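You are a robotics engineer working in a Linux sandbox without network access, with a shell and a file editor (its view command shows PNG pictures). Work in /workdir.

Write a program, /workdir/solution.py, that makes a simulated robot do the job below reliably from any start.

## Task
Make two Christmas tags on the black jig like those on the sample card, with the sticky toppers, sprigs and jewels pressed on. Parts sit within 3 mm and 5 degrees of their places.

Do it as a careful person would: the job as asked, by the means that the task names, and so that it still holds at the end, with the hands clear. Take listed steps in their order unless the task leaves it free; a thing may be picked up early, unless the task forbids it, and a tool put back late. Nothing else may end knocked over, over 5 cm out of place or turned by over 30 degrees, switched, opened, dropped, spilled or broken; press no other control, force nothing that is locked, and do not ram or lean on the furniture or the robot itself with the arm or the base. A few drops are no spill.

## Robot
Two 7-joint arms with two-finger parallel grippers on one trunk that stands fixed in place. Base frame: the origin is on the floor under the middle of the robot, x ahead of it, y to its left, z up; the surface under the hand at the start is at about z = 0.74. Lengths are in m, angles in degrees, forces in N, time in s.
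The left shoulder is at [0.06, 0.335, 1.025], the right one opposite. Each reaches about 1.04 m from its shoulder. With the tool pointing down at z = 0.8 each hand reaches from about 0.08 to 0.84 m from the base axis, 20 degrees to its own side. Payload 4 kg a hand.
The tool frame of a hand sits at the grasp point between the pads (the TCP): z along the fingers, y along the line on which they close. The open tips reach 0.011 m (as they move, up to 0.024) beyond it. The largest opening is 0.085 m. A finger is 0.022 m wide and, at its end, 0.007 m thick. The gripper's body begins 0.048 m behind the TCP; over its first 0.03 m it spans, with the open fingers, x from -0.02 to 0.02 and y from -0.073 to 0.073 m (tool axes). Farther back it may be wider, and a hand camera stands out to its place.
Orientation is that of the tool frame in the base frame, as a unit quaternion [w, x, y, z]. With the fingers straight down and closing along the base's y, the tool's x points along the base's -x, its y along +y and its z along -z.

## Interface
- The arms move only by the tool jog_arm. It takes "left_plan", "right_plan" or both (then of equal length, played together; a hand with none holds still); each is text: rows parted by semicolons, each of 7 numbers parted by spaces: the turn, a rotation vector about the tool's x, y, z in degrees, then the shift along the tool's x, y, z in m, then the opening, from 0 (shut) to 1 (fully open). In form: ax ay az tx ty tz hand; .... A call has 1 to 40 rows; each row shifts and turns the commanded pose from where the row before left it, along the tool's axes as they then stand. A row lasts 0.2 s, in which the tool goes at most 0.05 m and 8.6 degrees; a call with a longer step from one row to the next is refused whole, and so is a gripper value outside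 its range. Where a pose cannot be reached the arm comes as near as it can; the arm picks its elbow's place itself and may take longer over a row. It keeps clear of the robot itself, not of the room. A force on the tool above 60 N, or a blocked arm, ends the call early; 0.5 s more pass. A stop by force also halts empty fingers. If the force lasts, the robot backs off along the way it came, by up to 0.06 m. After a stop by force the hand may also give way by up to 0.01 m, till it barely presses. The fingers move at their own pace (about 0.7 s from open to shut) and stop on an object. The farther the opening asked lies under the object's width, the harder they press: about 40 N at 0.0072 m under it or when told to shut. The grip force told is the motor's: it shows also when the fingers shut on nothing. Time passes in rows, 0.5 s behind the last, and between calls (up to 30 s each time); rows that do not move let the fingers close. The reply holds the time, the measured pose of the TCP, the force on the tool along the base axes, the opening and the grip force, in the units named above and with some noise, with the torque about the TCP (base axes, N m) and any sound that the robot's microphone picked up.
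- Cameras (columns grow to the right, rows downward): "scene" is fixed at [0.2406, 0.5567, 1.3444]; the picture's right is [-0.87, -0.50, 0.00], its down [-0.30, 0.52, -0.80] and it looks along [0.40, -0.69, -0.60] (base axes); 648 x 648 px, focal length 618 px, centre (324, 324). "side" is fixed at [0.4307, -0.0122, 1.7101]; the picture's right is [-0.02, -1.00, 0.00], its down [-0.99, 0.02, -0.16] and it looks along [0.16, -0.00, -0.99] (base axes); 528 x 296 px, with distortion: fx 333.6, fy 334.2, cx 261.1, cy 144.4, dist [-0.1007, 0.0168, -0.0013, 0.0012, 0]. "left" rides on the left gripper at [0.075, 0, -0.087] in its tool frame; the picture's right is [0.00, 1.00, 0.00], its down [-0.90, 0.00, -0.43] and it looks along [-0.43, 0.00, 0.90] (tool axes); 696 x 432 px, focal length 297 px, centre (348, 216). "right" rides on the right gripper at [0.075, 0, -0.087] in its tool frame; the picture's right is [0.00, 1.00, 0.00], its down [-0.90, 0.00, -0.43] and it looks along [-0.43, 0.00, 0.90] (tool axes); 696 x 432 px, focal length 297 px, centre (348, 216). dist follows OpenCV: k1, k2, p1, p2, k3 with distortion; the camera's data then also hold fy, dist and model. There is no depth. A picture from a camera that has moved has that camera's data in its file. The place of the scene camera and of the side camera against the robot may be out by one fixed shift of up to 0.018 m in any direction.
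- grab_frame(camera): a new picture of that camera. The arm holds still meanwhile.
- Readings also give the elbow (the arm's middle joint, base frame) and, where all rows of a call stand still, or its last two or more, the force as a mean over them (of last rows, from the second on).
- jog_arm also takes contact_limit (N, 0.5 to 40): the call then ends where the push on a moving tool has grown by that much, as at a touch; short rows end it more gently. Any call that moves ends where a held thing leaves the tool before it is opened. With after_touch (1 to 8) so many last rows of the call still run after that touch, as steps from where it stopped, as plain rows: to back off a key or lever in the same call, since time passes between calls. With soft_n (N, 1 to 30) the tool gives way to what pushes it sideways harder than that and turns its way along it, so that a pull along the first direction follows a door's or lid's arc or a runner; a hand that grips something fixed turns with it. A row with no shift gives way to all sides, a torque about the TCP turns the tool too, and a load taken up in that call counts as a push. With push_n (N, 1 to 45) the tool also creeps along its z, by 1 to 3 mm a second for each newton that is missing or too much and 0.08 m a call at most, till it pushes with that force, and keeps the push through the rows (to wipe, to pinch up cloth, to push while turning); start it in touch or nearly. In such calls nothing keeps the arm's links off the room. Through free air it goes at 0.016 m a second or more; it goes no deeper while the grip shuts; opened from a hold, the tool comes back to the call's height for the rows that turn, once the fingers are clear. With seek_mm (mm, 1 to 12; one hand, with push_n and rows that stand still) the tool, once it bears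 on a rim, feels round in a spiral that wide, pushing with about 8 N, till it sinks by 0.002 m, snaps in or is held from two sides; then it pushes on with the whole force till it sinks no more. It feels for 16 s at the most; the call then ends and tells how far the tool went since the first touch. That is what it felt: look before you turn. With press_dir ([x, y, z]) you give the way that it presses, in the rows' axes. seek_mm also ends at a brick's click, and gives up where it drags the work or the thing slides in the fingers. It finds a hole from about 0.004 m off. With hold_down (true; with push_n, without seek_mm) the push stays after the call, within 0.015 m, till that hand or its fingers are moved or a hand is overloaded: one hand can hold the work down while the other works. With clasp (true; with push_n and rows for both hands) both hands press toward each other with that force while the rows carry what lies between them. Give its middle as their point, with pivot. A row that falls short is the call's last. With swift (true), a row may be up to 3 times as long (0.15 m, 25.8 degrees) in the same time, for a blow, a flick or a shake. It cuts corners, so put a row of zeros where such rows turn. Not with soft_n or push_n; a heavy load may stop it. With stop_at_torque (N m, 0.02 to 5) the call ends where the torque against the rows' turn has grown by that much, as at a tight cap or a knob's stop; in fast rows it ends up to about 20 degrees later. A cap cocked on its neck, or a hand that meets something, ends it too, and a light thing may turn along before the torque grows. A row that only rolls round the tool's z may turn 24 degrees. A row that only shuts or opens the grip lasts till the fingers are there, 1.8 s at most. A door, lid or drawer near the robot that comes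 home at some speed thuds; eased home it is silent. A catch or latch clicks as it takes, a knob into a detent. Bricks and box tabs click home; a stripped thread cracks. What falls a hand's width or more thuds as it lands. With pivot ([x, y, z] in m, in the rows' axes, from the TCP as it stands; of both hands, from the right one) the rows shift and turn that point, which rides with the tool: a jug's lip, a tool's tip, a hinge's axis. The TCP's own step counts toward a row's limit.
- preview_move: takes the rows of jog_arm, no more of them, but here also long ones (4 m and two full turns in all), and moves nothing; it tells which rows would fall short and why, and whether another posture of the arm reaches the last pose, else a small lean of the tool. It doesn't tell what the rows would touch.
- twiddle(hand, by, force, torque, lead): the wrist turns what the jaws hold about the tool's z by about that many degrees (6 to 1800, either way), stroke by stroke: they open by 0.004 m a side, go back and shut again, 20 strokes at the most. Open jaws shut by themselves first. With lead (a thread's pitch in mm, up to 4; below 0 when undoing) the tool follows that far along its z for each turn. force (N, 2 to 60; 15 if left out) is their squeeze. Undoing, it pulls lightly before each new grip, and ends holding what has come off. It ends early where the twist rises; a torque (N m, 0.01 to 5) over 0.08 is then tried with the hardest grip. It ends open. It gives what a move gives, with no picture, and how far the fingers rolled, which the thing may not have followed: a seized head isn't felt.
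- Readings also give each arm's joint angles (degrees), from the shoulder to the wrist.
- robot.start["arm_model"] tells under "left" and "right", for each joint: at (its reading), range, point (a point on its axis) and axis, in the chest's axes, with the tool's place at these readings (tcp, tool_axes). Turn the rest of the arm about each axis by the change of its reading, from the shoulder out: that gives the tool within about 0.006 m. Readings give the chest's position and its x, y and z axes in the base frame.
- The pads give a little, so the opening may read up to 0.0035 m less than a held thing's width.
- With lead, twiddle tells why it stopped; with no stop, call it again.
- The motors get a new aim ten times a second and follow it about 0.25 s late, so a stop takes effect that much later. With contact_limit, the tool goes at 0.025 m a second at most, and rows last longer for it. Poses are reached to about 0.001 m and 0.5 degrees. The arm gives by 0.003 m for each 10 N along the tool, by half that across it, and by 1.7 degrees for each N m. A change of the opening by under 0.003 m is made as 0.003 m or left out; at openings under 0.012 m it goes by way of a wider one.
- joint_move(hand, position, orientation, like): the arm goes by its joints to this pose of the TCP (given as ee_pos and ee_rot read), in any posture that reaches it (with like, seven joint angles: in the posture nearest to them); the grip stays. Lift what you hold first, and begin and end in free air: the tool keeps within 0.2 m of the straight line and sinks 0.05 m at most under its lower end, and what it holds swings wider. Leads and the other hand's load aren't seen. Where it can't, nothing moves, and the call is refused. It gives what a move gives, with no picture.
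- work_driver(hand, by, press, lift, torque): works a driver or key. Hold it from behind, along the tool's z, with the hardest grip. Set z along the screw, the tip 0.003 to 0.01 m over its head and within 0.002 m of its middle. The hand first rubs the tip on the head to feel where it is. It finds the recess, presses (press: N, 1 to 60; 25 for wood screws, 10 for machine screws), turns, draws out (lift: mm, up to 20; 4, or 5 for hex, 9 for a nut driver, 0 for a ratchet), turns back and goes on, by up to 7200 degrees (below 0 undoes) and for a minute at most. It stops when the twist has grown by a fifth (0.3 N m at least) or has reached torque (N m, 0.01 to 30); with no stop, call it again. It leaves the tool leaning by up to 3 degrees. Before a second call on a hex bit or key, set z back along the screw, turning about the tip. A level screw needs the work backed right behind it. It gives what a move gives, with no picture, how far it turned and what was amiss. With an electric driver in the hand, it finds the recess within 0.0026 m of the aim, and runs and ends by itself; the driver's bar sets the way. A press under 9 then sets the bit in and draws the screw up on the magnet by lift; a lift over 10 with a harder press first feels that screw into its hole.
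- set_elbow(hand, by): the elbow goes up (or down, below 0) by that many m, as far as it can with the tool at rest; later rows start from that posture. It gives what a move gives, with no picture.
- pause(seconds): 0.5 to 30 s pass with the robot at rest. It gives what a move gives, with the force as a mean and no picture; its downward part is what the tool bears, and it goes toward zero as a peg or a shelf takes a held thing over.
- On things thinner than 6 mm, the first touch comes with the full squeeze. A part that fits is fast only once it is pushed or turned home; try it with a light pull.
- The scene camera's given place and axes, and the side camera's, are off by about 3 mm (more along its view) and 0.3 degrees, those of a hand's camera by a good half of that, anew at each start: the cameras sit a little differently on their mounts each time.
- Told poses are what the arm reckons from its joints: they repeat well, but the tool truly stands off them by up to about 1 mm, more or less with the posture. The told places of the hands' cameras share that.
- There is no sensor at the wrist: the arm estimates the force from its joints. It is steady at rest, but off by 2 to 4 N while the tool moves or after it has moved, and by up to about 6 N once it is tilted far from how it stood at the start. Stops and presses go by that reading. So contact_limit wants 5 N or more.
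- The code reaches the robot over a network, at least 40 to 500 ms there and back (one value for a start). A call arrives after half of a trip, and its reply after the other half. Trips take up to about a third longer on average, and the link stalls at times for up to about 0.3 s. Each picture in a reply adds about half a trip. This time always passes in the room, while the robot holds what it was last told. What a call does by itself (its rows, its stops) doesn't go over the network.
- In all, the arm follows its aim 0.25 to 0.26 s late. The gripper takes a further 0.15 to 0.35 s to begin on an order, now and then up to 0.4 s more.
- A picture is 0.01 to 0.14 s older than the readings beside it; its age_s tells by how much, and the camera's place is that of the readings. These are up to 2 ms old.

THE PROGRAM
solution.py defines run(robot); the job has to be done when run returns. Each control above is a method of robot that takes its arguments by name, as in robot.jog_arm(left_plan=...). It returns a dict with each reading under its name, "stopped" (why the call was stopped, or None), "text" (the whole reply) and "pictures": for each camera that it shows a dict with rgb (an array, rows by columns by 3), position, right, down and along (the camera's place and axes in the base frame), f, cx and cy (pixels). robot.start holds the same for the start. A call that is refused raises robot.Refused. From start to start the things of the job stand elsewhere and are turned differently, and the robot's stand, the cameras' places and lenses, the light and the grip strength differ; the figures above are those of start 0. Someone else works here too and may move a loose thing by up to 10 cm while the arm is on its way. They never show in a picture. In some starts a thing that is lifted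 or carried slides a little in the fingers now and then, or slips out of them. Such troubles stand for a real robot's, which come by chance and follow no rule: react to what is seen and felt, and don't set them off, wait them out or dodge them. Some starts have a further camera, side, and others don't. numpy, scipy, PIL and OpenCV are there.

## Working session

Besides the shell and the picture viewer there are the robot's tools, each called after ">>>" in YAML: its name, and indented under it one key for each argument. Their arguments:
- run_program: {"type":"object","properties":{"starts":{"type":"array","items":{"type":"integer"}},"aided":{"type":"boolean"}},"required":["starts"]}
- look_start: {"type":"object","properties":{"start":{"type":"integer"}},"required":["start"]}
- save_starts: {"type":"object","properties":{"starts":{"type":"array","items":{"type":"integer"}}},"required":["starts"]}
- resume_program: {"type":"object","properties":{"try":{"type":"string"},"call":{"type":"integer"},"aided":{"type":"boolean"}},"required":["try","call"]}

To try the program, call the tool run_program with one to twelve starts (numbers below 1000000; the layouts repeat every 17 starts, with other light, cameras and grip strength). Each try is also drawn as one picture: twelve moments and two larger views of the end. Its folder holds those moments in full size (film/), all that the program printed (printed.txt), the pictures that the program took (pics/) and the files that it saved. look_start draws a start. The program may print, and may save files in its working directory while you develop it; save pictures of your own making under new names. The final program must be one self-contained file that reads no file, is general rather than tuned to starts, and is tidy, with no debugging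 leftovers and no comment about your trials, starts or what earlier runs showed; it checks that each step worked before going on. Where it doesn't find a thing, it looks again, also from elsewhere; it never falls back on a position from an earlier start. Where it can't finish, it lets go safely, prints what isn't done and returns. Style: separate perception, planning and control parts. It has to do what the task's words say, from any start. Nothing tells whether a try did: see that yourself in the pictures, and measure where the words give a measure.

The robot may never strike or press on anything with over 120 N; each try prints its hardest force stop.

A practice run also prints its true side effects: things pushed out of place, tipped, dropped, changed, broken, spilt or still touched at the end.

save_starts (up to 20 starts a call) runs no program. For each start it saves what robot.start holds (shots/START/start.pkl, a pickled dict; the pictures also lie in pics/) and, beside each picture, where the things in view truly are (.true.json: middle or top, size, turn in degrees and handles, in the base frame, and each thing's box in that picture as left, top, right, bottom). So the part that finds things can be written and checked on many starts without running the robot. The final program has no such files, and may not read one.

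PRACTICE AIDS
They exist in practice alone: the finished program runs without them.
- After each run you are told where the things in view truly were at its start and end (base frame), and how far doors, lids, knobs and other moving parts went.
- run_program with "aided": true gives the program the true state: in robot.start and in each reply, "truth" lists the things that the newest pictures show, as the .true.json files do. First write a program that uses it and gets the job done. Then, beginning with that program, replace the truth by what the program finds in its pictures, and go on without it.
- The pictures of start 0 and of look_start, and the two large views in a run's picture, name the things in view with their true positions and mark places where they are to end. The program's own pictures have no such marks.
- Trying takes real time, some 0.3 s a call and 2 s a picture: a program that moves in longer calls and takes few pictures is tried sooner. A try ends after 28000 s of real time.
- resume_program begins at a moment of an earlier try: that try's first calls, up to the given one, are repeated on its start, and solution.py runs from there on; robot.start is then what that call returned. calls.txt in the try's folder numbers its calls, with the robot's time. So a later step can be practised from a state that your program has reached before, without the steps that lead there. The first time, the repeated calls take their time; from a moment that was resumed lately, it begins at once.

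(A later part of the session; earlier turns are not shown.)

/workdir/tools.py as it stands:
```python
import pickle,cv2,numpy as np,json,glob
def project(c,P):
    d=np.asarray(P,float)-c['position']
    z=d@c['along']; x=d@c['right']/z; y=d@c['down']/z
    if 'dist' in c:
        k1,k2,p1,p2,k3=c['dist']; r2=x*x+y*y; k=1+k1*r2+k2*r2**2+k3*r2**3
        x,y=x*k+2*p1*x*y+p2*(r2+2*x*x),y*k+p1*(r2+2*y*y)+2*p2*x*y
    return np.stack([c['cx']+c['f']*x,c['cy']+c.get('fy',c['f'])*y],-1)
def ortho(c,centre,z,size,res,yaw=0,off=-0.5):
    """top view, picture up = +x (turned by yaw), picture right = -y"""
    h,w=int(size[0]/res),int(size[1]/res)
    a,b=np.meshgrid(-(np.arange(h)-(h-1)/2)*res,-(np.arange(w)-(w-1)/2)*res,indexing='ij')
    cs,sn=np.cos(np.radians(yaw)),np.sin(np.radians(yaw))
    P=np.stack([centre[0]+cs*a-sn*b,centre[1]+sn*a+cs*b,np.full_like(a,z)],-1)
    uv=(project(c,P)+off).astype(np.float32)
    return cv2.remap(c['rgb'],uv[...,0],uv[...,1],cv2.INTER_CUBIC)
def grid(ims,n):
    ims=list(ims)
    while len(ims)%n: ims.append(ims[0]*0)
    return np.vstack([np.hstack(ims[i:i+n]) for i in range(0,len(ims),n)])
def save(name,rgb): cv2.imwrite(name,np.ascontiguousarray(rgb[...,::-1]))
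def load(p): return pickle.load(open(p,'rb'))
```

View /workdir/start0/pics/000_scene.png

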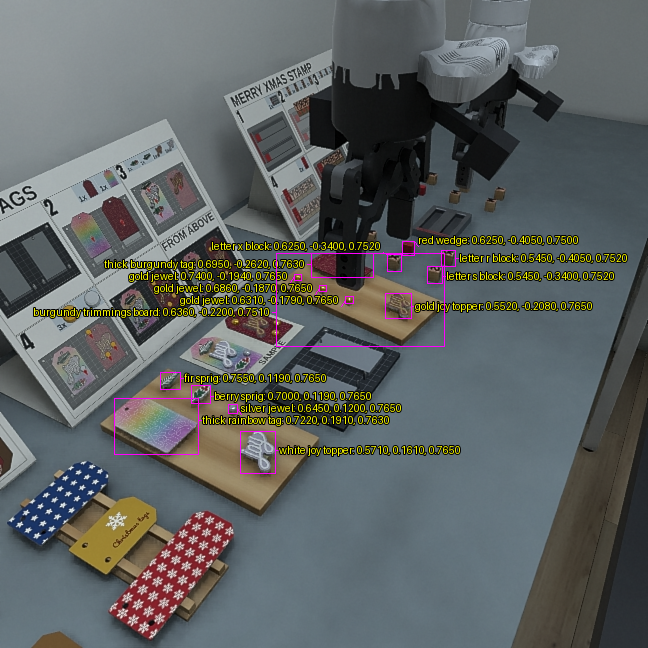

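```bash
cd /workdir && cat explore_lib.py && cat solution.py && ls runs/004_start11 runs/005_start11 runs/006_start11 && cat runs/006_start11/printed.txt | head -120
```

```text
import numpy as np, cv2, pickle, json
from scipy.spatial.transform import Rotation as Rot
DOWN=np.diag([-1.,1,-1])
def q2R(q): return Rot.from_quat([q[1],q[2],q[3],q[0]]).as_matrix()
def ori(yaw=0,pitch=0,roll=0):
    return Rot.from_euler('z',yaw,degrees=True).as_matrix()@Rot.from_euler('y',pitch,degrees=True).as_matrix()@Rot.from_euler('x',roll,degrees=True).as_matrix()@DOWN
class B:
    def __init__(s,robot):
        s.r=robot; s.last=robot.start; s.open={'left':1.,'right':1.}; s.n=0; s.log=[]
    def pose(s,h): return np.array(s.last[h+'_ee_pos']),q2R(s.last[h+'_ee_rot'])
    def move(s,h,p,R=None,o=None,step=0.04,hold=0,**kw):
        p0,R0=s.pose(h); p=np.array(p,float)
        if R is None: R=R0
        if o is not None: s.open[h]=o
        rv=Rot.from_matrix(R0.T@R).as_rotvec()
        n=int(max(1,np.ceil(np.linalg.norm(p-p0)/step),np.ceil(np.degrees(np.linalg.norm(rv))/8)))
        rows=[]
        for i in range(n):
            Ri=R0@Rot.from_rotvec(rv*i/n).as_matrix()
            rows.append(list(np.degrees(rv/n))+list(Ri.T@(p-p0)/n)+[s.open[h]])
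        rows+=[[0]*6+[s.open[h]]]*hold
        s.last=s.r.jog_arm(**{h+'_plan':';'.join(' '.join('%.6f'%v for v in r) for r in rows)},**kw)
        p1,R1=s.pose(h)
        print(h,'to',p.round(4),'err mm',((p1-p)*1e3).round(1),'rot',np.degrees(Rot.from_matrix(R1@R.T).as_rotvec()).round(2),'F',s.last[h+'_wrist_force'],'w',s.last[h+'_grip_width'],s.last[h+'_grip_force'],s.last['stopped'],'t',s.last['clock'],list(s.last['pictures']))
        return s.last
    def snap(s,cam,name):
        r=s.r.grab_frame(camera=cam); r['state']={k:v for k,v in s.last.items() if k!='pictures'}
        pickle.dump(r,open(name+'.pkl','wb'))
        cv2.imwrite(name+'.png',r['pictures'][cam]['rgb'][...,::-1])
        return r
import numpy as np, cv2, pickle, json
from scipy.spatial.transform import Rotation as Rot
DOWN=np.diag([-1.,1,-1])
def q2R(q): return Rot.from_quat([q[1],q[2],q[3],q[0]]).as_matrix()
def ori(yaw=0,pitch=0,roll=0):
    return Rot.from_euler('z',yaw,degrees=True).as_matrix()@Rot.from_euler('y',pitch,degrees=True).as_matrix()@Rot.from_euler('x',roll,degrees=True).as_matrix()@DOWN
class B:
    def __init__(s,robot):
        s.r=robot; s.last=robot.start; s.open={'left':1.,'right':1.}; s.n=0; s.log=[]
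    def pose(s,h): return np.array(s.last[h+'_ee_pos']),q2R(s.last[h+'_ee_rot'])
    def move(s,h,p,R=None,o=None,step=0.04,hold=0,**kw):
        p0,R0=s.pose(h); p=np.array(p,float)
        if R is None: R=R0
        if o is not None: s.open[h]=o
        rv=Rot.from_matrix(R0.T@R).as_rotvec()
        n=int(max(1,np.ceil(np.linalg.norm(p-p0)/step),np.ceil(np.degrees(np.linalg.norm(rv))/8)))
        rows=[]
        for i in range(n):
            Ri=R0@Rot.from_rotvec(rv*i/n).as_matrix()
            rows.append(list(np.degrees(rv/n))+list(Ri.T@(p-p0)/n)+[s.open[h]])
        rows+=[[0]*6+[s.open[h]]]*hold
        s.last=s.r.jog_arm(**{h+'_plan':';'.join(' '.join('%.6f'%v for v in r) for r in rows)},**kw)
        p1,R1=s.pose(h)
        print(h,'to',p.round(4),'err mm',((p1-p)*1e3).round(1),'rot',np.degrees(Rot.from_matrix(R1@R.T).as_rotvec()).round(2),'F',s.last[h+'_wrist_force'],'w',s.last[h+'_grip_width'],s.last[h+'_grip_force'],s.last['stopped'],'t',s.last['clock'],list(s.last['pictures']))
        return s.last
    def snap(s,cam,name):
        r=s.r.grab_frame(camera=cam); r['state']={k:v for k,v in s.last.items() if k!='pictures'}
        pickle.dump(r,open(name+'.pkl','wb'))
        cv2.imwrite(name+'.png',r['pictures'][cam]['rgb'][...,::-1])
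        return r
def tip(w): return np.interp(w,[0,.012,.022,.035,.05,.058,.07,.085],[.024,.0242,.0239,.0232,.021,.0194,.0163,.0107])
def run(robot):
    b=B(robot); H='right'
    def tr(*names):
        r=robot.grab_frame(camera='side')
        for t in r['truth']:
            if any(n in t['name'] for n in names): print('     ',{k:v for k,v in t.items() if k not in('size','box')})
    def grip(w):
        b.open[H]=w/0.085
        b.last=robot.jog_arm(right_plan='0 0 0 0 0 0 %f'%b.open[H]); print('grip',w,b.last['right_grip_width'],b.last['right_grip_force'])
    def rel(dz,**k):
        n=max(1,int(abs(dz)/0.002))
        b.last=robot.jog_arm(right_plan=';'.join(['0 0 0 0 0 %f %f'%(-dz/n,b.open[H])]*n),**k); print('rel',dz,b.last['right_ee_pos'],b.last['right_wrist_force'],b.last['right_grip_width'],b.last['stopped'])
    def push(n):
        b.last=robot.jog_arm(right_plan=';'.join(['0 0 0 0 0 0 %f'%(b.open[H])]*10),push_n=n); print('push',n,b.last['right_ee_pos'],b.last['right_wrist_force'],b.last['text'].split('chest axes')[1][50:])
    b.move('left',[0.35,0.52,1.05],ori())
    b.move(H,[0.659,-0.264,0.82],ori(2),o=0.066/0.085)
    b.move(H,[0.659,-0.264,0.778],ori(2),step=0.01); grip(0.054)
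    b.move(H,[0.659,-0.264,0.80],ori(2),step=0.01)
    b.move(H,[0.525,-0.068,0.80],ori(0)); b.move(H,[0.525,-0.068,0.785],ori(0)); b.snap(H,'tag_over')
    b.move(H,[0.525,-0.068,0.768],ori(0),step=0.002,contact_limit=6); grip(0.066)
    b.move(H,[0.525,-0.068,0.82],ori(0),step=0.01)
    for name,src,yaw,w,dst in [('gold joy',(0.508+0.0101,-0.237-0.0036),2,0.040,(0.525+0.008,-0.068-0.004)),('gold jewel',(0.581,-0.194),2,0.012,(0.525-0.041,-0.068+0.006))]:
        b.move(H,[*src,0.82],ori(yaw),o=(w+0.008)/0.085)
        b.move(H,[*src,0.763+tip(w)],ori(yaw),step=0.01); b.snap(H,name+'_pre'); grip(w-0.005); b.snap(H,name+'_grip')
        b.move(H,[*src,0.80],ori(yaw),step=0.01)
        b.move(H,[*dst,0.80],ori(0)); b.move(H,[*dst,0.79],ori(0)); b.snap(H,name+'_over'); tr(name,'burgundy tag')
        rel(-0.0066); tr(name,'burgundy tag')
        for f in [0,3,6,10,15,25]:
            if f==0: rel(-0.008,contact_limit=5)
            else: push(f)
            tr(name,'burgundy tag'); rel(0.003); tr(name,'burgundy tag'); rel(-0.003)
        grip(w+0.005); rel(0.03); b.snap(H,name+'_after'); tr(name,'burgundy tag')
runs/004_start11:
berry_0.pkl
berry_0.png
berry_180.pkl
berry_180.png
berry_270.pkl
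berry_270.png
berry_90.pkl
berry_90.png
btag_0.pkl
btag_0.png
btag_180.pkl
btag_180.png
btag_270.pkl
btag_270.png
btag_90.pkl
btag_90.png
calls.txt
film
film.png
fing_00.pkl
fing_00.png
fing_12.pkl
fing_12.png
fing_22.pkl
fing_22.png
fing_35.pkl
fing_35.png
fing_50.pkl
fing_50.png
fing_58.pkl
fing_58.png
fing_70.pkl
fing_70.png
fing_85.pkl
fing_85.png
fir_180.pkl
fir_180.png
fir_90.pkl
fir_90.png
gj_0.pkl
gj_0.png
gj_180.pkl
gj_180.png
gj_270.pkl
gj_270.png
gj_90.pkl
gj_90.png
gtop_0.pkl
gtop_0.png
gtop_180.pkl
gtop_180.png
gtop_270.pkl
gtop_270.png
gtop_90.pkl
gtop_90.png
jig_0.pkl
jig_0.png
jig_180.pkl
jig_180.png
jig_270.pkl
jig_270.png
jig_90.pkl
jig_90.png
pics
printed.txt
rtag_180.pkl
rtag_180.png
rtag_90.pkl
rtag_90.png
sb_0.pkl
sb_0.png
sb_180.pkl
sb_180.png
sb_270.pkl
sb_270.png
sb_90.pkl
sb_90.png
solution.py
sr_180.pkl
sr_180.png
sr_90.pkl
sr_90.png
wtop_0.pkl
wtop_0.png
wtop_180.pkl
wtop_180.png
wtop_270.pkl
wtop_270.png
wtop_90.pkl
wtop_90.png

runs/005_start11:
after.pkl
after.png
calls.txt
down.pkl
down.png
film
film.png
held.pkl
held.png
over.pkl
over.png
pics
pre.pkl
pre.png
printed.txt
solution.py

runs/006_start11:
calls.txt
film
film.png
gold jewel_after.pkl
gold jewel_after.png
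gold jewel_grip.pkl
gold jewel_grip.png
gold jewel_over.pkl
gold jewel_over.png
gold jewel_pre.pkl
gold jewel_pre.png
gold joy_after.pkl
gold joy_after.png
gold joy_grip.pkl
gold joy_grip.png
gold joy_over.pkl
gold joy_over.png
gold joy_pre.pkl
gold joy_pre.png
pics
printed.txt
solution.py
tag_over.pkl
tag_over.png
left to [0.35 0.52 1.05] err mm [ 1.4 -0.3  0.3] rot [0. 0. 0.] F [0.4, 1.0, 1.5] w 0.0852 0.0 None t 3.0 []
right to [ 0.659 -0.264  0.82 ] err mm [0.6 0.5 0.3] rot [-0.23  0.11 -0.05] F [-1.2, 0.3, 0.6] w 0.0665 0.2 None t 5.2 []
right to [ 0.659 -0.264  0.778] err mm [-0.4  0.5 -0.3] rot [ 0.23 -0.23 -0.17] F [-0.6, 0.3, -0.1] w 0.066 0.2 None t 6.7 []
grip 0.054 0.0581 17.9
right to [ 0.659 -0.264  0.8  ] err mm [ 0.3 -0.8  0.5] rot [-0.23 -0.    0.41] F [-1.6, -0.9, -1.1] w 0.0581 17.3 None t 9.2 []
right to [ 0.525 -0.068  0.8  ] err mm [0.6 0.6 1.4] rot [0.23 0.   0.  ] F [-1.8, -1.1, -1.2] w 0.0581 17.9 None t 10.9 []
right to [ 0.525 -0.068  0.785] err mm [-0.6  0.4 -0.9] rot [0.34 0.23 0.11] F [-1.6, -0.4, 0.6] w 0.0581 18.3 None t 11.7 []
right to [ 0.525 -0.068  0.768] err mm [ 0.1 -0.2  3.9] rot [-0.34 -0.11  0.  ] F [-1.0, -2.2, 2.3] w 0.0581 17.6 stopped in row 9 (right hand): the force on the tool changed by as much as was asked; the commanded pose now lies on the row's line, as far along as the tool got t 14.1 []
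grip 0.066 0.0667 0.1
right to [ 0.525 -0.068  0.82 ] err mm [ 0.4 -0.4 -0.6] rot [-0.23  0.   -0.11] F [-1.4, -0.1, 0.4] w 0.0667 0.0 None t 16.8 []
right to [ 0.5181 -0.2406  0.82  ] err mm [-1.1  0.2 -0.6] rot [ 0.69  0.13 -0.17] F [-0.4, 0.5, 0.2] w 0.048 0.1 None t 18.3 []
right to [ 0.5181 -0.2406  0.7855] err mm [ 0.8 -0.4 -0.3] rot [-0.23 -0.12  0.18] F [-1.2, -0.9, 0.8] w 0.048 0.0 None t 19.7 []
grip 0.035 0.0408 17.5
right to [ 0.5181 -0.2406  0.8   ] err mm [0.4 0.1 0.8] rot [-0.23 -0.23 -0.28] F [-3.1, -1.4, -1.0] w 0.0408 17.7 None t 21.9 []
right to [ 0.533 -0.072  0.8  ] err mm [-0.4  0.  -1.2] rot [0.   0.23 0.23] F [-1.5, -0.8, -0.2] w 0.0408 17.5 None t 23.4 []
right to [ 0.533 -0.072  0.79 ] err mm [-0.3  0.5  1.3] rot [0.11 0.23 0.34] F [-0.8, -1.7, 0.4] w 0.0408 17.4 None t 24.2 []
      {'name': 'thick burgundy tag', 'centre': [0.526, -0.068, 0.757], 'yaw': -90.0, 'tilt': 0, 'foot_top_z': [0.756, 0.758]}
      {'name': 'gold joy topper', 'centre': [0.521, -0.068, 0.771], 'yaw': -90.0, 'tilt': 0, 'foot_top_z': [0.768, 0.773]}
rel -0.0066 [0.5328, -0.0713, 0.7845] [-1.2, -1.7, 1.8] 0.0408 None
      {'name': 'thick burgundy tag', 'centre': [0.526, -0.068, 0.757], 'yaw': -90.0, 'tilt': 0, 'foot_top_z': [0.756, 0.758]}
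      {'name': 'gold joy topper', 'centre': [0.522, -0.068, 0.764], 'yaw': -90.0, 'tilt': 0, 'foot_top_z': [0.761, 0.767]}
rel -0.008 [0.533, -0.0718, 0.7812] [-2.1, -1.8, 1.6] 0.0408 stopped in row 4 (right hand): the force on the tool changed by as much as was asked; the commanded pose now lies on the row's line, as far along as the tool got
      {'name': 'thick burgundy tag', 'centre': [0.526, -0.068, 0.757], 'yaw': -90.0, 'tilt': 0, 'foot_top_z': [0.756, 0.758]}
      {'name': 'gold joy topper', 'centre': [0.522, -0.068, 0.761], 'yaw': -90.0, 'tilt': 0, 'foot_top_z': [0.758, 0.763]}
rel 0.003 [0.5331, -0.0719, 0.7844] [-0.7, -0.9, -1.7] 0.0408 None
      {'name': 'thick burgundy tag', 'centre': [0.526, -0.068, 0.76], 'yaw': -90.0, 'tilt': 0, 'foot_top_z': [0.759, 0.761]}
      {'name': 'gold joy topper', 'centre': [0.522, -0.068, 0.764], 'yaw': -90.0, 'tilt': 0, 'foot_top_z': [0.761, 0.766]}
rel -0.003 [0.5331, -0.0715, 0.7811] [0.0, -1.3, 0.4] 0.0408 None
push 3 [0.5331, -0.0713, 0.781] [-0.4, -1.6, 3.0] 0.0, 1.0]]
      {'name': 'thick burgundy tag', 'centre': [0.526, -0.068, 0.757], 'yaw': -90.0, 'tilt': 0, 'foot_top_z': [0.756, 0.758]}
      {'name': 'gold joy topper', 'centre': [0.522, -0.068, 0.76], 'yaw': -90.0, 'tilt': 0, 'foot_top_z': [0.758, 0.763]}
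rel 0.003 [0.5329, -0.0715, 0.7829] [0.1, -1.9, -0.4] 0.0408 None
      {'name': 'thick burgundy tag', 'centre': [0.526, -0.068, 0.759], 'yaw': -90.0, 'tilt': 0, 'foot_top_z': [0.758, 0.76]}
      {'name': 'gold joy topper', 'centre': [0.522, -0.068, 0.762], 'yaw': -90.0, 'tilt': 0, 'foot_top_z': [0.76, 0.765]}
rel -0.003 [0.533, -0.0714, 0.781] [-0.8, -1.8, 3.4] 0.0408 None
push 6 [0.5328, -0.0713, 0.7807] [-1.2, -1.3, 7.6] 0.0, 1.0]]
      {'name': 'thick burgundy tag', 'centre': [0.526, -0.068, 0.757], 'yaw': -90.0, 'tilt': 0, 'foot_top_z': [0.756, 0.758]}
      {'name': 'gold joy topper', 'centre': [0.522, -0.067, 0.76], 'yaw': -91.0, 'tilt': 0, 'foot_top_z': [0.758, 0.763]}
rel 0.003 [0.5329, -0.0713, 0.7807] [-0.2, -1.6, 3.4] 0.0408 None
      {'name': 'thick burgundy tag', 'centre': [0.526, -0.068, 0.757], 'yaw': -90.0, 'tilt': 0, 'foot_top_z': [0.756, 0.758]}
      {'name': 'gold joy topper', 'centre': [0.522, -0.067, 0.761], 'yaw': -91.0, 'tilt': 0, 'foot_top_z': [0.758, 0.763]}
rel -0.003 [0.5329, -0.0713, 0.7807] [-0.8, -1.3, 8.6] 0.0408 None
push 10 [0.5328, -0.0713, 0.7807] [-1.3, -1.6, 10.0] 0.0, 1.0]]
      {'name': 'thick burgundy tag', 'centre': [0.526, -0.068, 0.757], 'yaw': -90.0, 'tilt': 0, 'foot_top_z': [0.756, 0.758]}
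      {'name': 'gold joy topper', 'centre': [0.522, -0.067, 0.761], 'yaw': -91.0, 'tilt': 0, 'foot_top_z': [0.758, 0.763]}
rel 0.003 [0.5328, -0.0715, 0.7807] [-0.9, -1.0, 5.0] 0.0408 None
      {'name': 'thick burgundy tag', 'centre': [0.526, -0.068, 0.757], 'yaw': -90.0, 'tilt': 0, 'foot_top_z': [0.756, 0.758]}
      {'name': 'gold joy topper', 'centre': [0.522, -0.068, 0.761], 'yaw': -91.0, 'tilt': 0, 'foot_top_z': [0.758, 0.763]}
rel -0.003 [0.5328, -0.0715, 0.7807] [-2.1, -1.9, 9.0] 0.0408 None
push 15 [0.5329, -0.0714, 0.7806] [-4.2, -3.4, 16.2] 0.0, 1.0]]
      {'name': 'thick burgundy tag', 'centre': [0.526, -0.068, 0.757], 'yaw': -90.0, 'tilt': 0, 'foot_top_z': [0.756, 0.758]}
      {'name': 'gold joy topper', 'centre': [0.522, -0.067, 0.761], 'yaw': -91.0, 'tilt': 0, 'foot_top_z': [0.758, 0.763]}
rel 0.003 [0.5328, -0.0714, 0.7806] [-2.3, -1.9, 9.4] 0.0408 None
      {'name': 'thick burgundy tag', 'centre': [0.526, -0.068, 0.757], 'yaw': -90.0, 'tilt': 0, 'foot_top_z': [0.756, 0.758]}
      {'name': 'gold joy topper', 'centre': [0.522, -0.067, 0.76], 'yaw': -91.0, 'tilt': 0, 'foot_top_z': [0.758, 0.763]}
rel -0.003 [0.5329, -0.0714, 0.7806] [-3.9, -3.1, 15.0] 0.0408 None
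push 25 [0.5327, -0.0714, 0.7803] [-5.8, -4.0, 25.0] 0.0, 1.0]]
      {'name': 'thick burgundy tag', 'centre': [0.526, -0.068, 0.757], 'yaw': -90.0, 'tilt': 0, 'foot_top_z': [0.756, 0.758]}
      {'name': 'gold joy topper', 'centre': [0.522, -0.067, 0.76], 'yaw': -91.0, 'tilt': 0, 'foot_top_z': [0.758, 0.763]}
rel 0.003 [0.5328, -0.0714, 0.7803] [-3.8, -2.4, 18.0] 0.0408 None
      {'name': 'thick burgundy tag', 'centre': [0.526, -0.068, 0.757], 'yaw': -90.0, 'tilt': 0, 'foot_top_z': [0.756, 0.758]}
      {'name': 'gold joy topper', 'centre': [0.522, -0.067, 0.76], 'yaw': -91.0, 'tilt': 0, 'foot_top_z': [0.758, 0.763]}
rel -0.003 [0.5328, -0.0714, 0.7803] [-5.4, -3.5, 23.4] 0.0408 None
grip 0.045 0.0444 0.1
rel 0.03 [0.5326, -0.072, 0.7981] [-1.4, -0.7, -1.3] 0.0449 None
      {'name': 'thick burgundy tag', 'centre': [0.526, -0.068, 0.757], 'yaw': -90.0, 'tilt': 0, 'foot_top_z': [0.756, 0.758]}
      {'name': 'gold joy topper', 'centre': [0.522, -0.068, 0.76], 'yaw': -91.0, 'tilt': 0, 'foot_top_z': [0.758, 0.763]}
right to [ 0.581 -0.194  0.82 ] err mm [ 0.2 -0.1  0.1] rot [-0.23 -0.    0.18] F [-1.4, 1.2, 0.5] w 0.0197 0.1 None t 57.2 []
right to [ 0.581  -0.194   0.7872] err mm [-0.1  1.1  0.5] rot [-0.34 -0.12  0.06] F [-1.3, -0.2, 1.3] w 0.0197 0.0 None t 58.6 []
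grip 0.007 0.012 18.4
right to [ 0.581 -0.194  0.8  ] err mm [ 0.1 -0.4  0. ] rot [-0.12  0.34 -0.4 ] F [-1.4, 0.1, -1.9] w 0.012 17.8 None t 61.0 []
right to [ 0.484 -0.062  0.8  ] err mm [-1.1 -0.6  0.6] rot [ 0.   -0.11  0.  ] F [-0.4, -2.4, 0.8] w 0.012 18.1 None t 62.6 []
right to [ 0.484 -0.062  0.79 ] err mm [-0.2  0.6 -0.9] rot [0.11 0.   0.11] F [-0.9, -1.0, 1.0] w 0.012 17.8 None t 63.3 []
      {'name': 'thick burgundy tag', 'centre': [0.526, -0.068, 0.757], 'yaw': -90.0, 'tilt': 0, 'foot_top_z': [0.756, 0.758]}
      {'name': 'gold jewel', 'centre': [0.691, -0.189, 0.765], 'yaw': -88.0, 'tilt': 0, 'foot_top_z': [0.762, 0.769]}
      {'name': 'gold jewel', 'centre': [0.636, -0.192, 0.765], 'yaw': -88.0, 'tilt': 0, 'foot_top_z': [0.762, 0.769]}
      {'name': 'gold jewel', 'centre': [0.484, -0.062, 0.767], 'yaw': -90.0, 'tilt': 0, 'foot_top_z': [0.764, 0.771]}
rel -0.0066 [0.4846, -0.0619, 0.7835] [-1.6, -0.6, 1.6] 0.012 None
      {'name': 'thick burgundy tag', 'centre': [0.526, -0.068, 0.757], 'yaw': -90.0, 'tilt': 0, 'foot_top_z': [0.756, 0.758]}
      {'name': 'gold jewel', 'centre': [0.691, -0.189, 0.765], 'yaw': -88.0, 'tilt': 0, 'foot_top_z': [0.762, 0.769]}
      {'name': 'gold jewel', 'centre': [0.636, -0.192, 0.765], 'yaw': -88.0, 'tilt': 0, 'foot_top_z': [0.762, 0.769]}
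      {'name': 'gold jewel', 'centre': [0.484, -0.062, 0.762], 'yaw': -90.0, 'tilt': 0, 'foot_top_z': [0.758, 0.765]}
rel -0.008 [0.4847, -0.0618, 0.7831] [-2.0, -0.2, 1.9] 0.012 stopped in row 3 (right hand): the force on the tool changed by as much as was asked; the commanded pose now lies on the row's line, as far along as the tool got
      {'name': 'thick burgundy tag', 'centre': [0.526, -0.068, 0.757], 'yaw': -90.0, 'tilt': 0, 'foot_top_z': [0.756, 0.758]}
      {'name': 'gold jewel', 'centre': [0.691, -0.189, 0.765], 'yaw': -88.0, 'tilt': 0, 'foot_top_z': [0.762, 0.769]}
      {'name': 'gold jewel', 'centre': [0.636, -0.192, 0.765], 'yaw': -88.0, 'tilt': 0, 'foot_top_z': [0.762, 0.769]}
      {'name': 'gold jewel', 'centre': [0.485, -0.062, 0.761], 'yaw': -90.0, 'tilt': 0, 'foot_top_z': [0.758, 0.764]}
rel 0.003 [0.4848, -0.0617, 0.7861] [-1.2, 0.2, -0.4] 0.012 None
      {'name': 'thick burgundy tag', 'centre': [0.526, -0.068, 0.76], 'yaw': -90.0, 'tilt': 0, 'foot_top_z': [0.758, 0.761]}
      {'name': 'gold jewel', 'centre': [0.691, -0.189, 0.765], 'yaw': -88.0, 'tilt': 0, 'foot_top_z': [0.762, 0.769]}
      {'name': 'gold jewel', 'centre': [0.636, -0.192, 0.765], 'yaw': -88.0, 'tilt': 0, 'foot_top_z': [0.762, 0.769]}
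      {'name': 'gold jewel', 'centre': [0.485, -0.062, 0.764], 'yaw': -90.0, 'tilt': 0, 'foot_top_z': [0.761, 0.768]}
rel -0.003 [0.4848, -0.0615, 0.7832] [-1.3, -0.7, 1.6] 0.012 None
push 3 [0.4847, -0.0616, 0.7831] [-1.7, -1.1, 4.1] 0]]
      {'name': 'thick burgundy tag', 'centre': [0.526, -0.068, 0.757], 'yaw': -91.0, 'tilt': 0, 'foot_top_z': [0.756, 0.758]}
      {'name': 'gold jewel', 'centre': [0.691, -0.189, 0.765], 'yaw': -88.0, 'tilt': 0, 'foot_top_z': [0.762, 0.769]}
      {'name': 'gold jewel', 'centre': [0.636, -0.192, 0.765], 'yaw': -88.0, 'tilt': 0, 'foot_top_z': [0.762, 0.769]}
      {'name': 'gold jewel', 'centre': [0.484, -0.062, 0.761], 'yaw': -90.0, 'tilt': 0, 'foot_top_z': [0.758, 0.764]}
rel 0.003 [0.4845, -0.0618, 0.7849] [-1.8, -0.3, -0.6] 0.012 None
      {'name': 'thick burgundy tag', 'centre': [0.526, -0.068, 0.759], 'yaw': -91.0, 'tilt': 0, 'foot_top_z': [0.757, 0.76]}
      {'name': 'gold jewel', 'centre': [0.691, -0.189, 0.765], 'yaw': -88.0, 'tilt': 0, 'foot_top_z': [0.762, 0.769]}
      {'name': 'gold jewel', 'centre': [0.636, -0.192, 0.765], 'yaw': -88.0, 'tilt': 0, 'foot_top_z': [0.762, 0.769]}
      {'name': 'gold jewel', 'centre': [0.484, -0.062, 0.763], 'yaw': -90.0, 'tilt': 0, 'foot_top_z': [0.76, 0.766]}
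rel -0.003 [0.4849, -0.0617, 0.7831] [-2.0, 0.3, 0.7] 0.012 None
push 6 [0.4848, -0.0617, 0.7831] [-3.4, -1.1, 6.4] 0.0, 1.0]]
      {'name': 'thick burgundy tag', 'centre': [0.526, -0.068, 0.757], 'yaw': -90.0, 'tilt': 0, 'foot_top_z': [0.756, 0.758]}
      {'name': 'gold jewel', 'centre': [0.691, -0.189, 0.765], 'yaw': -88.0, 'tilt': 0, 'foot_top_z': [0.762, 0.769]}
      {'name': 'gold jewel', 'centre': [0.636, -0.192, 0.765], 'yaw': -88.0, 'tilt': 0, 'foot_top_z': [0.762, 0.769]}
      {'name': 'gold jewel', 'centre': [0.485, -0.062, 0.761], 'yaw': -90.0, 'tilt': 0, 'foot_top_z': [0.758, 0.764]}
rel 0.003 [0.4847, -0.0618, 0.7831] [-2.1, 0.1, 0.4] 0.012 None
      {'name': 'thick burgundy tag', 'centre': [0.526, -0.068, 0.757], 'yaw': -90.0, 'tilt': 0, 'foot_top_z': [0.756, 0.758]}
      {'name': 'gold jewel', 'centre': [0.691, -0.189, 0.765], 'yaw': -88.0, 'tilt': 0, 'foot_top_z': [0.762, 0.769]}
      {'name': 'gold jewel', 'centre': [0.636, -0.192, 0.765], 'yaw': -88.0, 'tilt': 0, 'foot_top_z': [0.762, 0.769]}
      {'name': 'gold jewel', 'centre': [0.484, -0.062, 0.761], 'yaw': -90.0, 'tilt': 0, 'foot_top_z': [0.758, 0.764]}
rel -0.003 [0.4848, -0.0617, 0.7831] [-3.0, -0.6, 4.2] 0.012 None
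push 10 [0.4848, -0.0617, 0.7831] [-4.5, -2.0, 10.0] 0.0, 1.0]]
      {'name': 'thick burgundy tag', 'centre': [0.526, -0.068, 0.757], 'yaw': -90.0, 'tilt': 0, 'foot_top_z': [0.756, 0.758]}
      {'name': 'gold jewel', 'centre': [0.691, -0.189, 0.765], 'yaw': -88.0, 'tilt': 0, 'foot_top_z': [0.762, 0.769]}
      {'name': 'gold jewel', 'centre': [0.636, -0.192, 0.765], 'yaw': -88.0, 'tilt': 0, 'foot_top_z': [0.762, 0.769]}
      {'name': 'gold jewel', 'centre': [0.485, -0.062, 0.761], 'yaw': -90.0, 'tilt': 0, 'foot_top_z': [0.758, 0.764]}
```

```bash
cd /workdir && cat > tmp/sj.py <<'E'
import sys; sys.path.insert(0,'.')
from tools import *
V=load('tmp/v11.pkl')
print(list(V))
ims=[]
for g,c,z in [('berry',(0.498,0.114),0.7653),('sr',(0.660,-0.001),0.7473),('gj',(0.581,-0.194),0.7653),('sb',(0.662,-0.085),0.7473)]:
    for y in [0,90,180,270]:
        n=f'{g}_{y}'
        if n in V: ims.append(ortho(V[n],c,z,(0.036,0.036),0.00015))
        else: ims.append(np.zeros((240,240,3),np.uint8))
        ims[-1]=ims[-1][:239,:239]
save('tmp/m.png',grid(ims,4))
E
python tmp/sj.py
```

```text
['berry_0', 'berry_180', 'berry_270', 'berry_90', 'btag_0', 'btag_180', 'btag_270', 'btag_90', 'fir_180', 'fir_90', 'gj_0', 'gj_180', 'gj_270', 'gj_90', 'gtop_0', 'gtop_180', 'gtop_270', 'gtop_90', 'jig_0', 'jig_180', 'jig_270', 'jig_90', 'rtag_180', 'rtag_90', 'sb_0', 'sb_180', 'sb_270', 'sb_90', 'sr_180', 'sr_90', 'wtop_0', 'wtop_180', 'wtop_270', 'wtop_90']
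```

View /workdir/tmp/m.png

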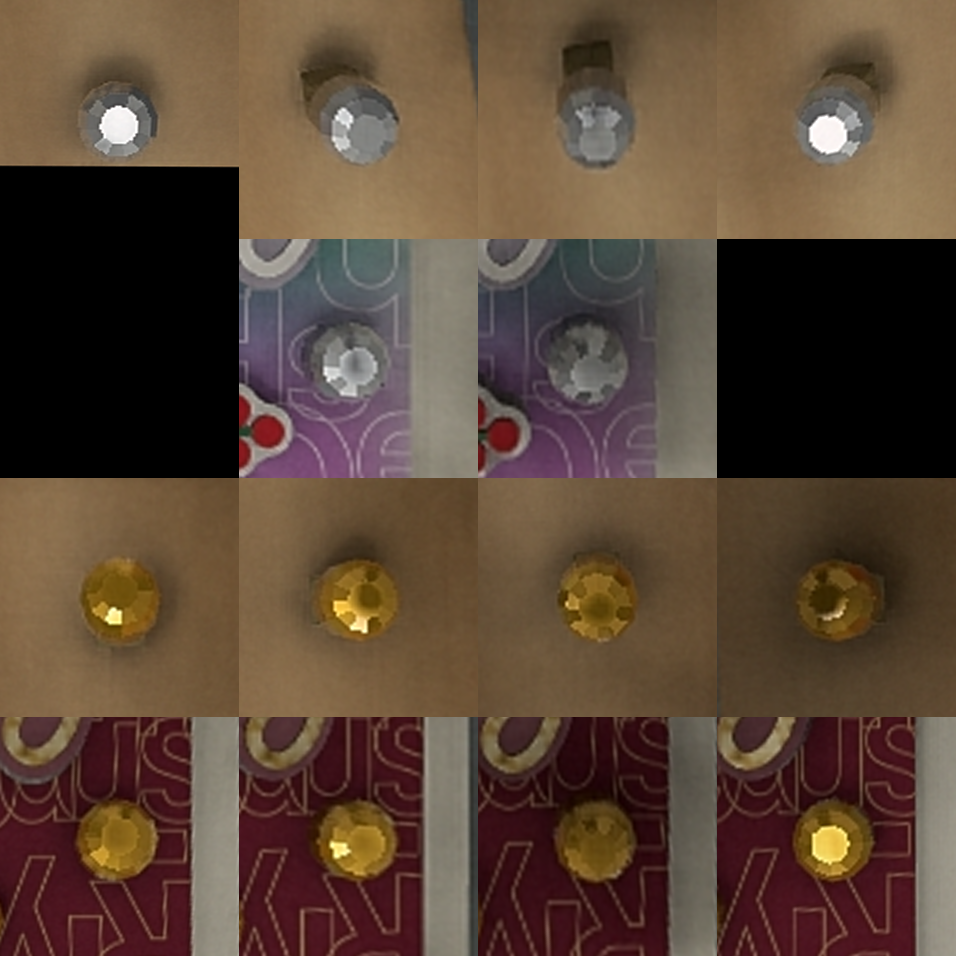

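```bash
cd /workdir && python - <<'E'
from tools import *
s=load('shots/0/start.pkl')
print(s.keys())
import pprint; pprint.pprint(s['arm_model'],width=200)
print(s['pictures']['left'].keys())
for i in range(17):
    s=load(f'shots/{i}/start.pkl'); print(i,s['left_ee_pos'],s['left_joint angles'],s['right_ee_pos'],s['right_joint angles'])
E
grep -v "^right to\|^left to" runs/003_start0/printed.txt | cut -c1-260 | head -80
```

```text
dict_keys(['stopped', 'text', 'clock', 'left_ee_pos', 'left_ee_rot', 'left_wrist_force', 'left_moment', 'left_grip_width', 'left_grip_force', 'left_joint angles', 'left_elbow', 'right_ee_pos', 'right_ee_rot', 'right_wrist_force', 'right_moment', 'right_grip_width', 'right_grip_force', 'right_joint angles', 'right_elbow', 'chest position', 'chest axes', 'pictures', 'arm_model'])
{'left': {'at': [-1.54, 16.81, -36.04, 82.32, 9.84, 84.02, 145.56],
          'axis': [[0.0, 0.0, -1.0], [-0.0269, 0.9996, 0.0], [0.2891, 0.0078, 0.9573], [0.5412, 0.8235, -0.1701], [0.8212, -0.5612, -0.1038], [0.5642, 0.8256, -0.0001], [0.0003, -0.0003, -1.0]],
          'point': [[0.06, 0.33, -0.1284], [0.0599, 0.3354, 0.0], [0.1205, 0.3434, 0.2014], [0.1779, 0.3398, 0.4039], [0.3456, 0.2176, 0.3833], [0.4325, 0.158, 0.3723], [0.4324, 0.1578, 0.2049]],
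          'range': [[-175.0, 175.0], [-126.0, 126.0], [-175.0, 175.0], [2.0, 145.0], [-175.0, 175.0], [-117.0, 117.0], [-175.0, 175.0]],
          'slides': [False, False, False, False, False, False, False],
          'tcp': [0.4325, 0.1577, 0.0628],
          'tool_axes': [[-1.0, -0.0017, -0.0003], [-0.0017, 1.0, -0.0003], [0.0003, -0.0003, -1.0]]},
 'right': {'at': [-26.26, 27.37, -53.44, 92.64, 22.83, 71.66, 148.54],
           'axis': [[0.0, 0.0, 1.0], [0.4425, 0.8968, 0.0], [-0.4123, 0.2034, -0.888], [-0.3761, 0.8498, 0.3693], [-0.8099, -0.4951, 0.3146], [-0.5213, 0.8534, 0.0011], [0.0005, -0.001, 1.0]],
           'point': [[0.06, -0.33, -0.1284],
                     [0.0576, -0.3348, 0.0],
                     [0.1416, -0.3833, 0.1868],
                     [0.2259, -0.4207, 0.376],
                     [0.3923, -0.3121, 0.3128],
                     [0.478, -0.2595, 0.2795],
                     [0.4778, -0.2592, 0.112]],
           'range': [[-175.0, 175.0], [-126.0, 126.0], [-175.0, 175.0], [2.0, 145.0], [-175.0, 175.0], [-117.0, 117.0], [-175.0, 175.0]],
           'slides': [False, False, False, False, False, False, False],
           'tcp': [0.4778, -0.2591, -0.03],
           'tool_axes': [[-1.0, 0.0008, 0.0005], [0.0008, 1.0, 0.001], [-0.0005, 0.001, -1.0]]}}
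dict_keys(['position', 'right', 'down', 'along', 'f', 'cx', 'cy', 'age_s', 'rgb'])
0 [0.4325, 0.1577, 1.0877] [-1.5, 16.8, -36.0, 82.3, 9.8, 84.0, 145.6] [0.4778, -0.2591, 0.9948] [-26.3, 27.4, -53.4, 92.6, 22.8, 71.7, 148.5]
1 [0.4189, 0.1902, 1.084] [-28.6, 24.7, -74.5, 86.7, 23.8, 86.5, 134.0] [0.4468, -0.1077, 1.0813] [11.7, 20.7, -27.1, 76.8, 9.2, 84.6, 142.0]
2 [0.4323, 0.1564, 1.0548] [-4.8, 18.8, -41.2, 87.1, 12.6, 78.8, 142.8] [0.5037, -0.2034, 1.0365] [-14.0, 29.0, -48.7, 80.1, 21.7, 80.5, 145.3]
3 [0.4946, 0.2253, 1.0566] [-12.2, 23.7, -39.3, 80.2, 14.9, 81.4, 153.1] [0.5178, -0.1654, 0.9854] [-6.7, 33.8, -44.7, 81.6, 24.0, 74.3, 140.3]
4 [0.5345, 0.0989, 1.0228] [9.5, 34.6, -31.1, 67.6, 17.2, 82.2, 141.6] [0.4432, -0.3145, 1.059] [-49.9, 36.1, -89.9, 90.8, 36.1, 89.3, 139.5]
5 [0.4753, 0.2639, 1.0288] [-32.4, 29.4, -65.2, 88.8, 27.1, 79.2, 144.9] [0.4992, -0.2148, 0.9871] [-15.7, 30.1, -47.6, 88.0, 23.0, 72.0, 144.8]
6 [0.5035, 0.205, 1.021] [-22.1, 37.6, -68.5, 82.0, 34.9, 83.6, 134.0] [0.5093, -0.187, 1.0482] [-9.6, 29.3, -45.8, 76.2, 20.6, 83.1, 145.2]
7 [0.4813, 0.2527, 0.9926] [-13.6, 22.7, -34.0, 92.6, 13.4, 68.7, 156.8] [0.4931, -0.2285, 1.0145] [-24.8, 33.1, -63.1, 86.1, 29.8, 79.1, 139.8]
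8 [0.5134, 0.1784, 0.9955] [-15.6, 38.4, -61.8, 81.8, 33.8, 79.7, 133.1] [0.4798, -0.2552, 1.0698] [-33.0, 32.1, -73.7, 81.8, 30.7, 88.4, 141.3]
9 [0.499, 0.2147, 1.045] [-7.8, 24.1, -34.3, 80.6, 13.5, 79.5, 153.3] [0.4937, -0.2269, 0.9992] [-22.6, 32.0, -58.1, 87.9, 27.7, 75.5, 141.5]
10 [0.4898, 0.2342, 1.0166] [-22.5, 29.1, -55.3, 86.8, 24.3, 76.8, 145.1] [0.434, -0.1522, 1.0837] [-4.5, 18.6, -42.0, 82.2, 12.4, 83.9, 142.7]
11 [0.479, 0.2563, 1.0797] [-25.2, 23.5, -53.5, 80.5, 18.7, 85.3, 152.5] [0.4845, -0.2451, 1.0737] [-29.0, 30.2, -67.8, 79.9, 27.8, 87.9, 143.3]
12 [0.5124, 0.1799, 1.0472] [-11.2, 31.7, -51.7, 75.3, 24.5, 84.2, 141.5] [0.5076, -0.1946, 1.0109] [-13.3, 31.4, -49.8, 82.3, 24.0, 77.3, 142.4]
13 [0.5002, 0.2129, 1.0328] [-6.5, 24.3, -32.5, 82.1, 13.1, 77.3, 153.5] [0.4897, -0.2356, 1.0233] [-26.0, 31.6, -62.7, 86.0, 28.3, 79.6, 141.7]
14 [0.5245, 0.1437, 1.0336] [1.1, 31.5, -36.6, 72.3, 18.4, 81.9, 143.9] [0.4895, -0.2371, 1.0591] [-26.4, 30.4, -64.5, 80.9, 27.2, 85.4, 143.1]
15 [0.4935, 0.3704, 1.0068] [35.9, 28.1, 63.5, 91.7, -25.7, 76.3, -148.8] [0.5232, -0.1465, 1.0136] [-0.6, 32.3, -38.5, 75.6, 19.8, 78.8, 142.9]
16 [0.5171, 0.1675, 1.0196] [-1.6, 29.5, -35.1, 77.8, 16.8, 77.9, 146.5] [0.4716, -0.2698, 1.0819] [-37.5, 34.6, -82.0, 81.6, 34.3, 92.4, 138.8]
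clock: 2.4
left_ee_pos: [0.4509, 0.2995, 1.0004]
left_ee_rot: [0.0, -0.001, 1.0, 0.0]
left_wrist_force: [-2.5, -3.9, -0.1]
left_moment: [0.63, -0.34, -0.03]
left_grip_width: 0.0853
left_grip_force: 0.1
left_joint angles: [-19.9, 16.9, -31.4, 98.1, 9.4, 67.6, 165.9]
left_elbow: [0.17, 0.3761, 1.428]
right_ee_pos: [0.4777, -0.2591, 0.9948]
right_ee_rot: [0.0, 0.0, 1.0, 0.001]
right_wrist_force: [0.6, -0.7, 0.5]
right_moment: [0.09, 0.13, 0.05]
right_grip_width: 0.0853
right_grip_force: 0.1
right_joint angles: [-26.3, 27.4, -53.4, 92.6, 22.8, 71.7, 148.5]
right_elbow: [0.226, -0.4211, 1.401]
left joints allow a turn about the tool's z of: [10.0, -360.0]
chest position: [0.0001, -0.0, 1.025]
chest axes: [[1.0, 0.0, 0.0], [0.0, 1.0, 0.0], [0.0, 0.0, 1.0]]
clock: 44.9
left_ee_pos: [0.6594, 0.1209, 0.8004]
left_ee_rot: [0.256, -0.002, 0.967, 0.0]
left_wrist_force: [-1.9, -0.3, -1.1]
left_moment: [0.17, -0.19, 0.06]
left_grip_width: 0.0853
left_grip_force: 0.1
left_joint angles: [27.6, 45.7, 4.1, 96.9, 42.5, 14.0, 115.0]
left_elbow: [0.33, 0.195, 1.318]
right_ee_pos: [0.4997, -0.2084, 0.799]
right_ee_rot: [0.253, 0.002, 0.968, 0.0]
right_wrist_force: [2.1, -2.7, -0.5]
right_moment: [0.44, 0.27, 0.26]
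right_grip_width: 0.0853
right_grip_force: 0.0
right_joint angles: [1.1, 38.4, -29.6, 130.8, 116.7, 31.5, 45.9]
right_elbow: [0.3192, -0.3308, 1.357]
left joints allow a turn about the tool's z of: [80.0, -360.0]
chest position: [0.0001, -0.0, 1.025]
chest axes: [[1.0, 0.0, 0.0], [0.0, 1.0, 0.0], [0.0, 0.0, 1.0]]
```

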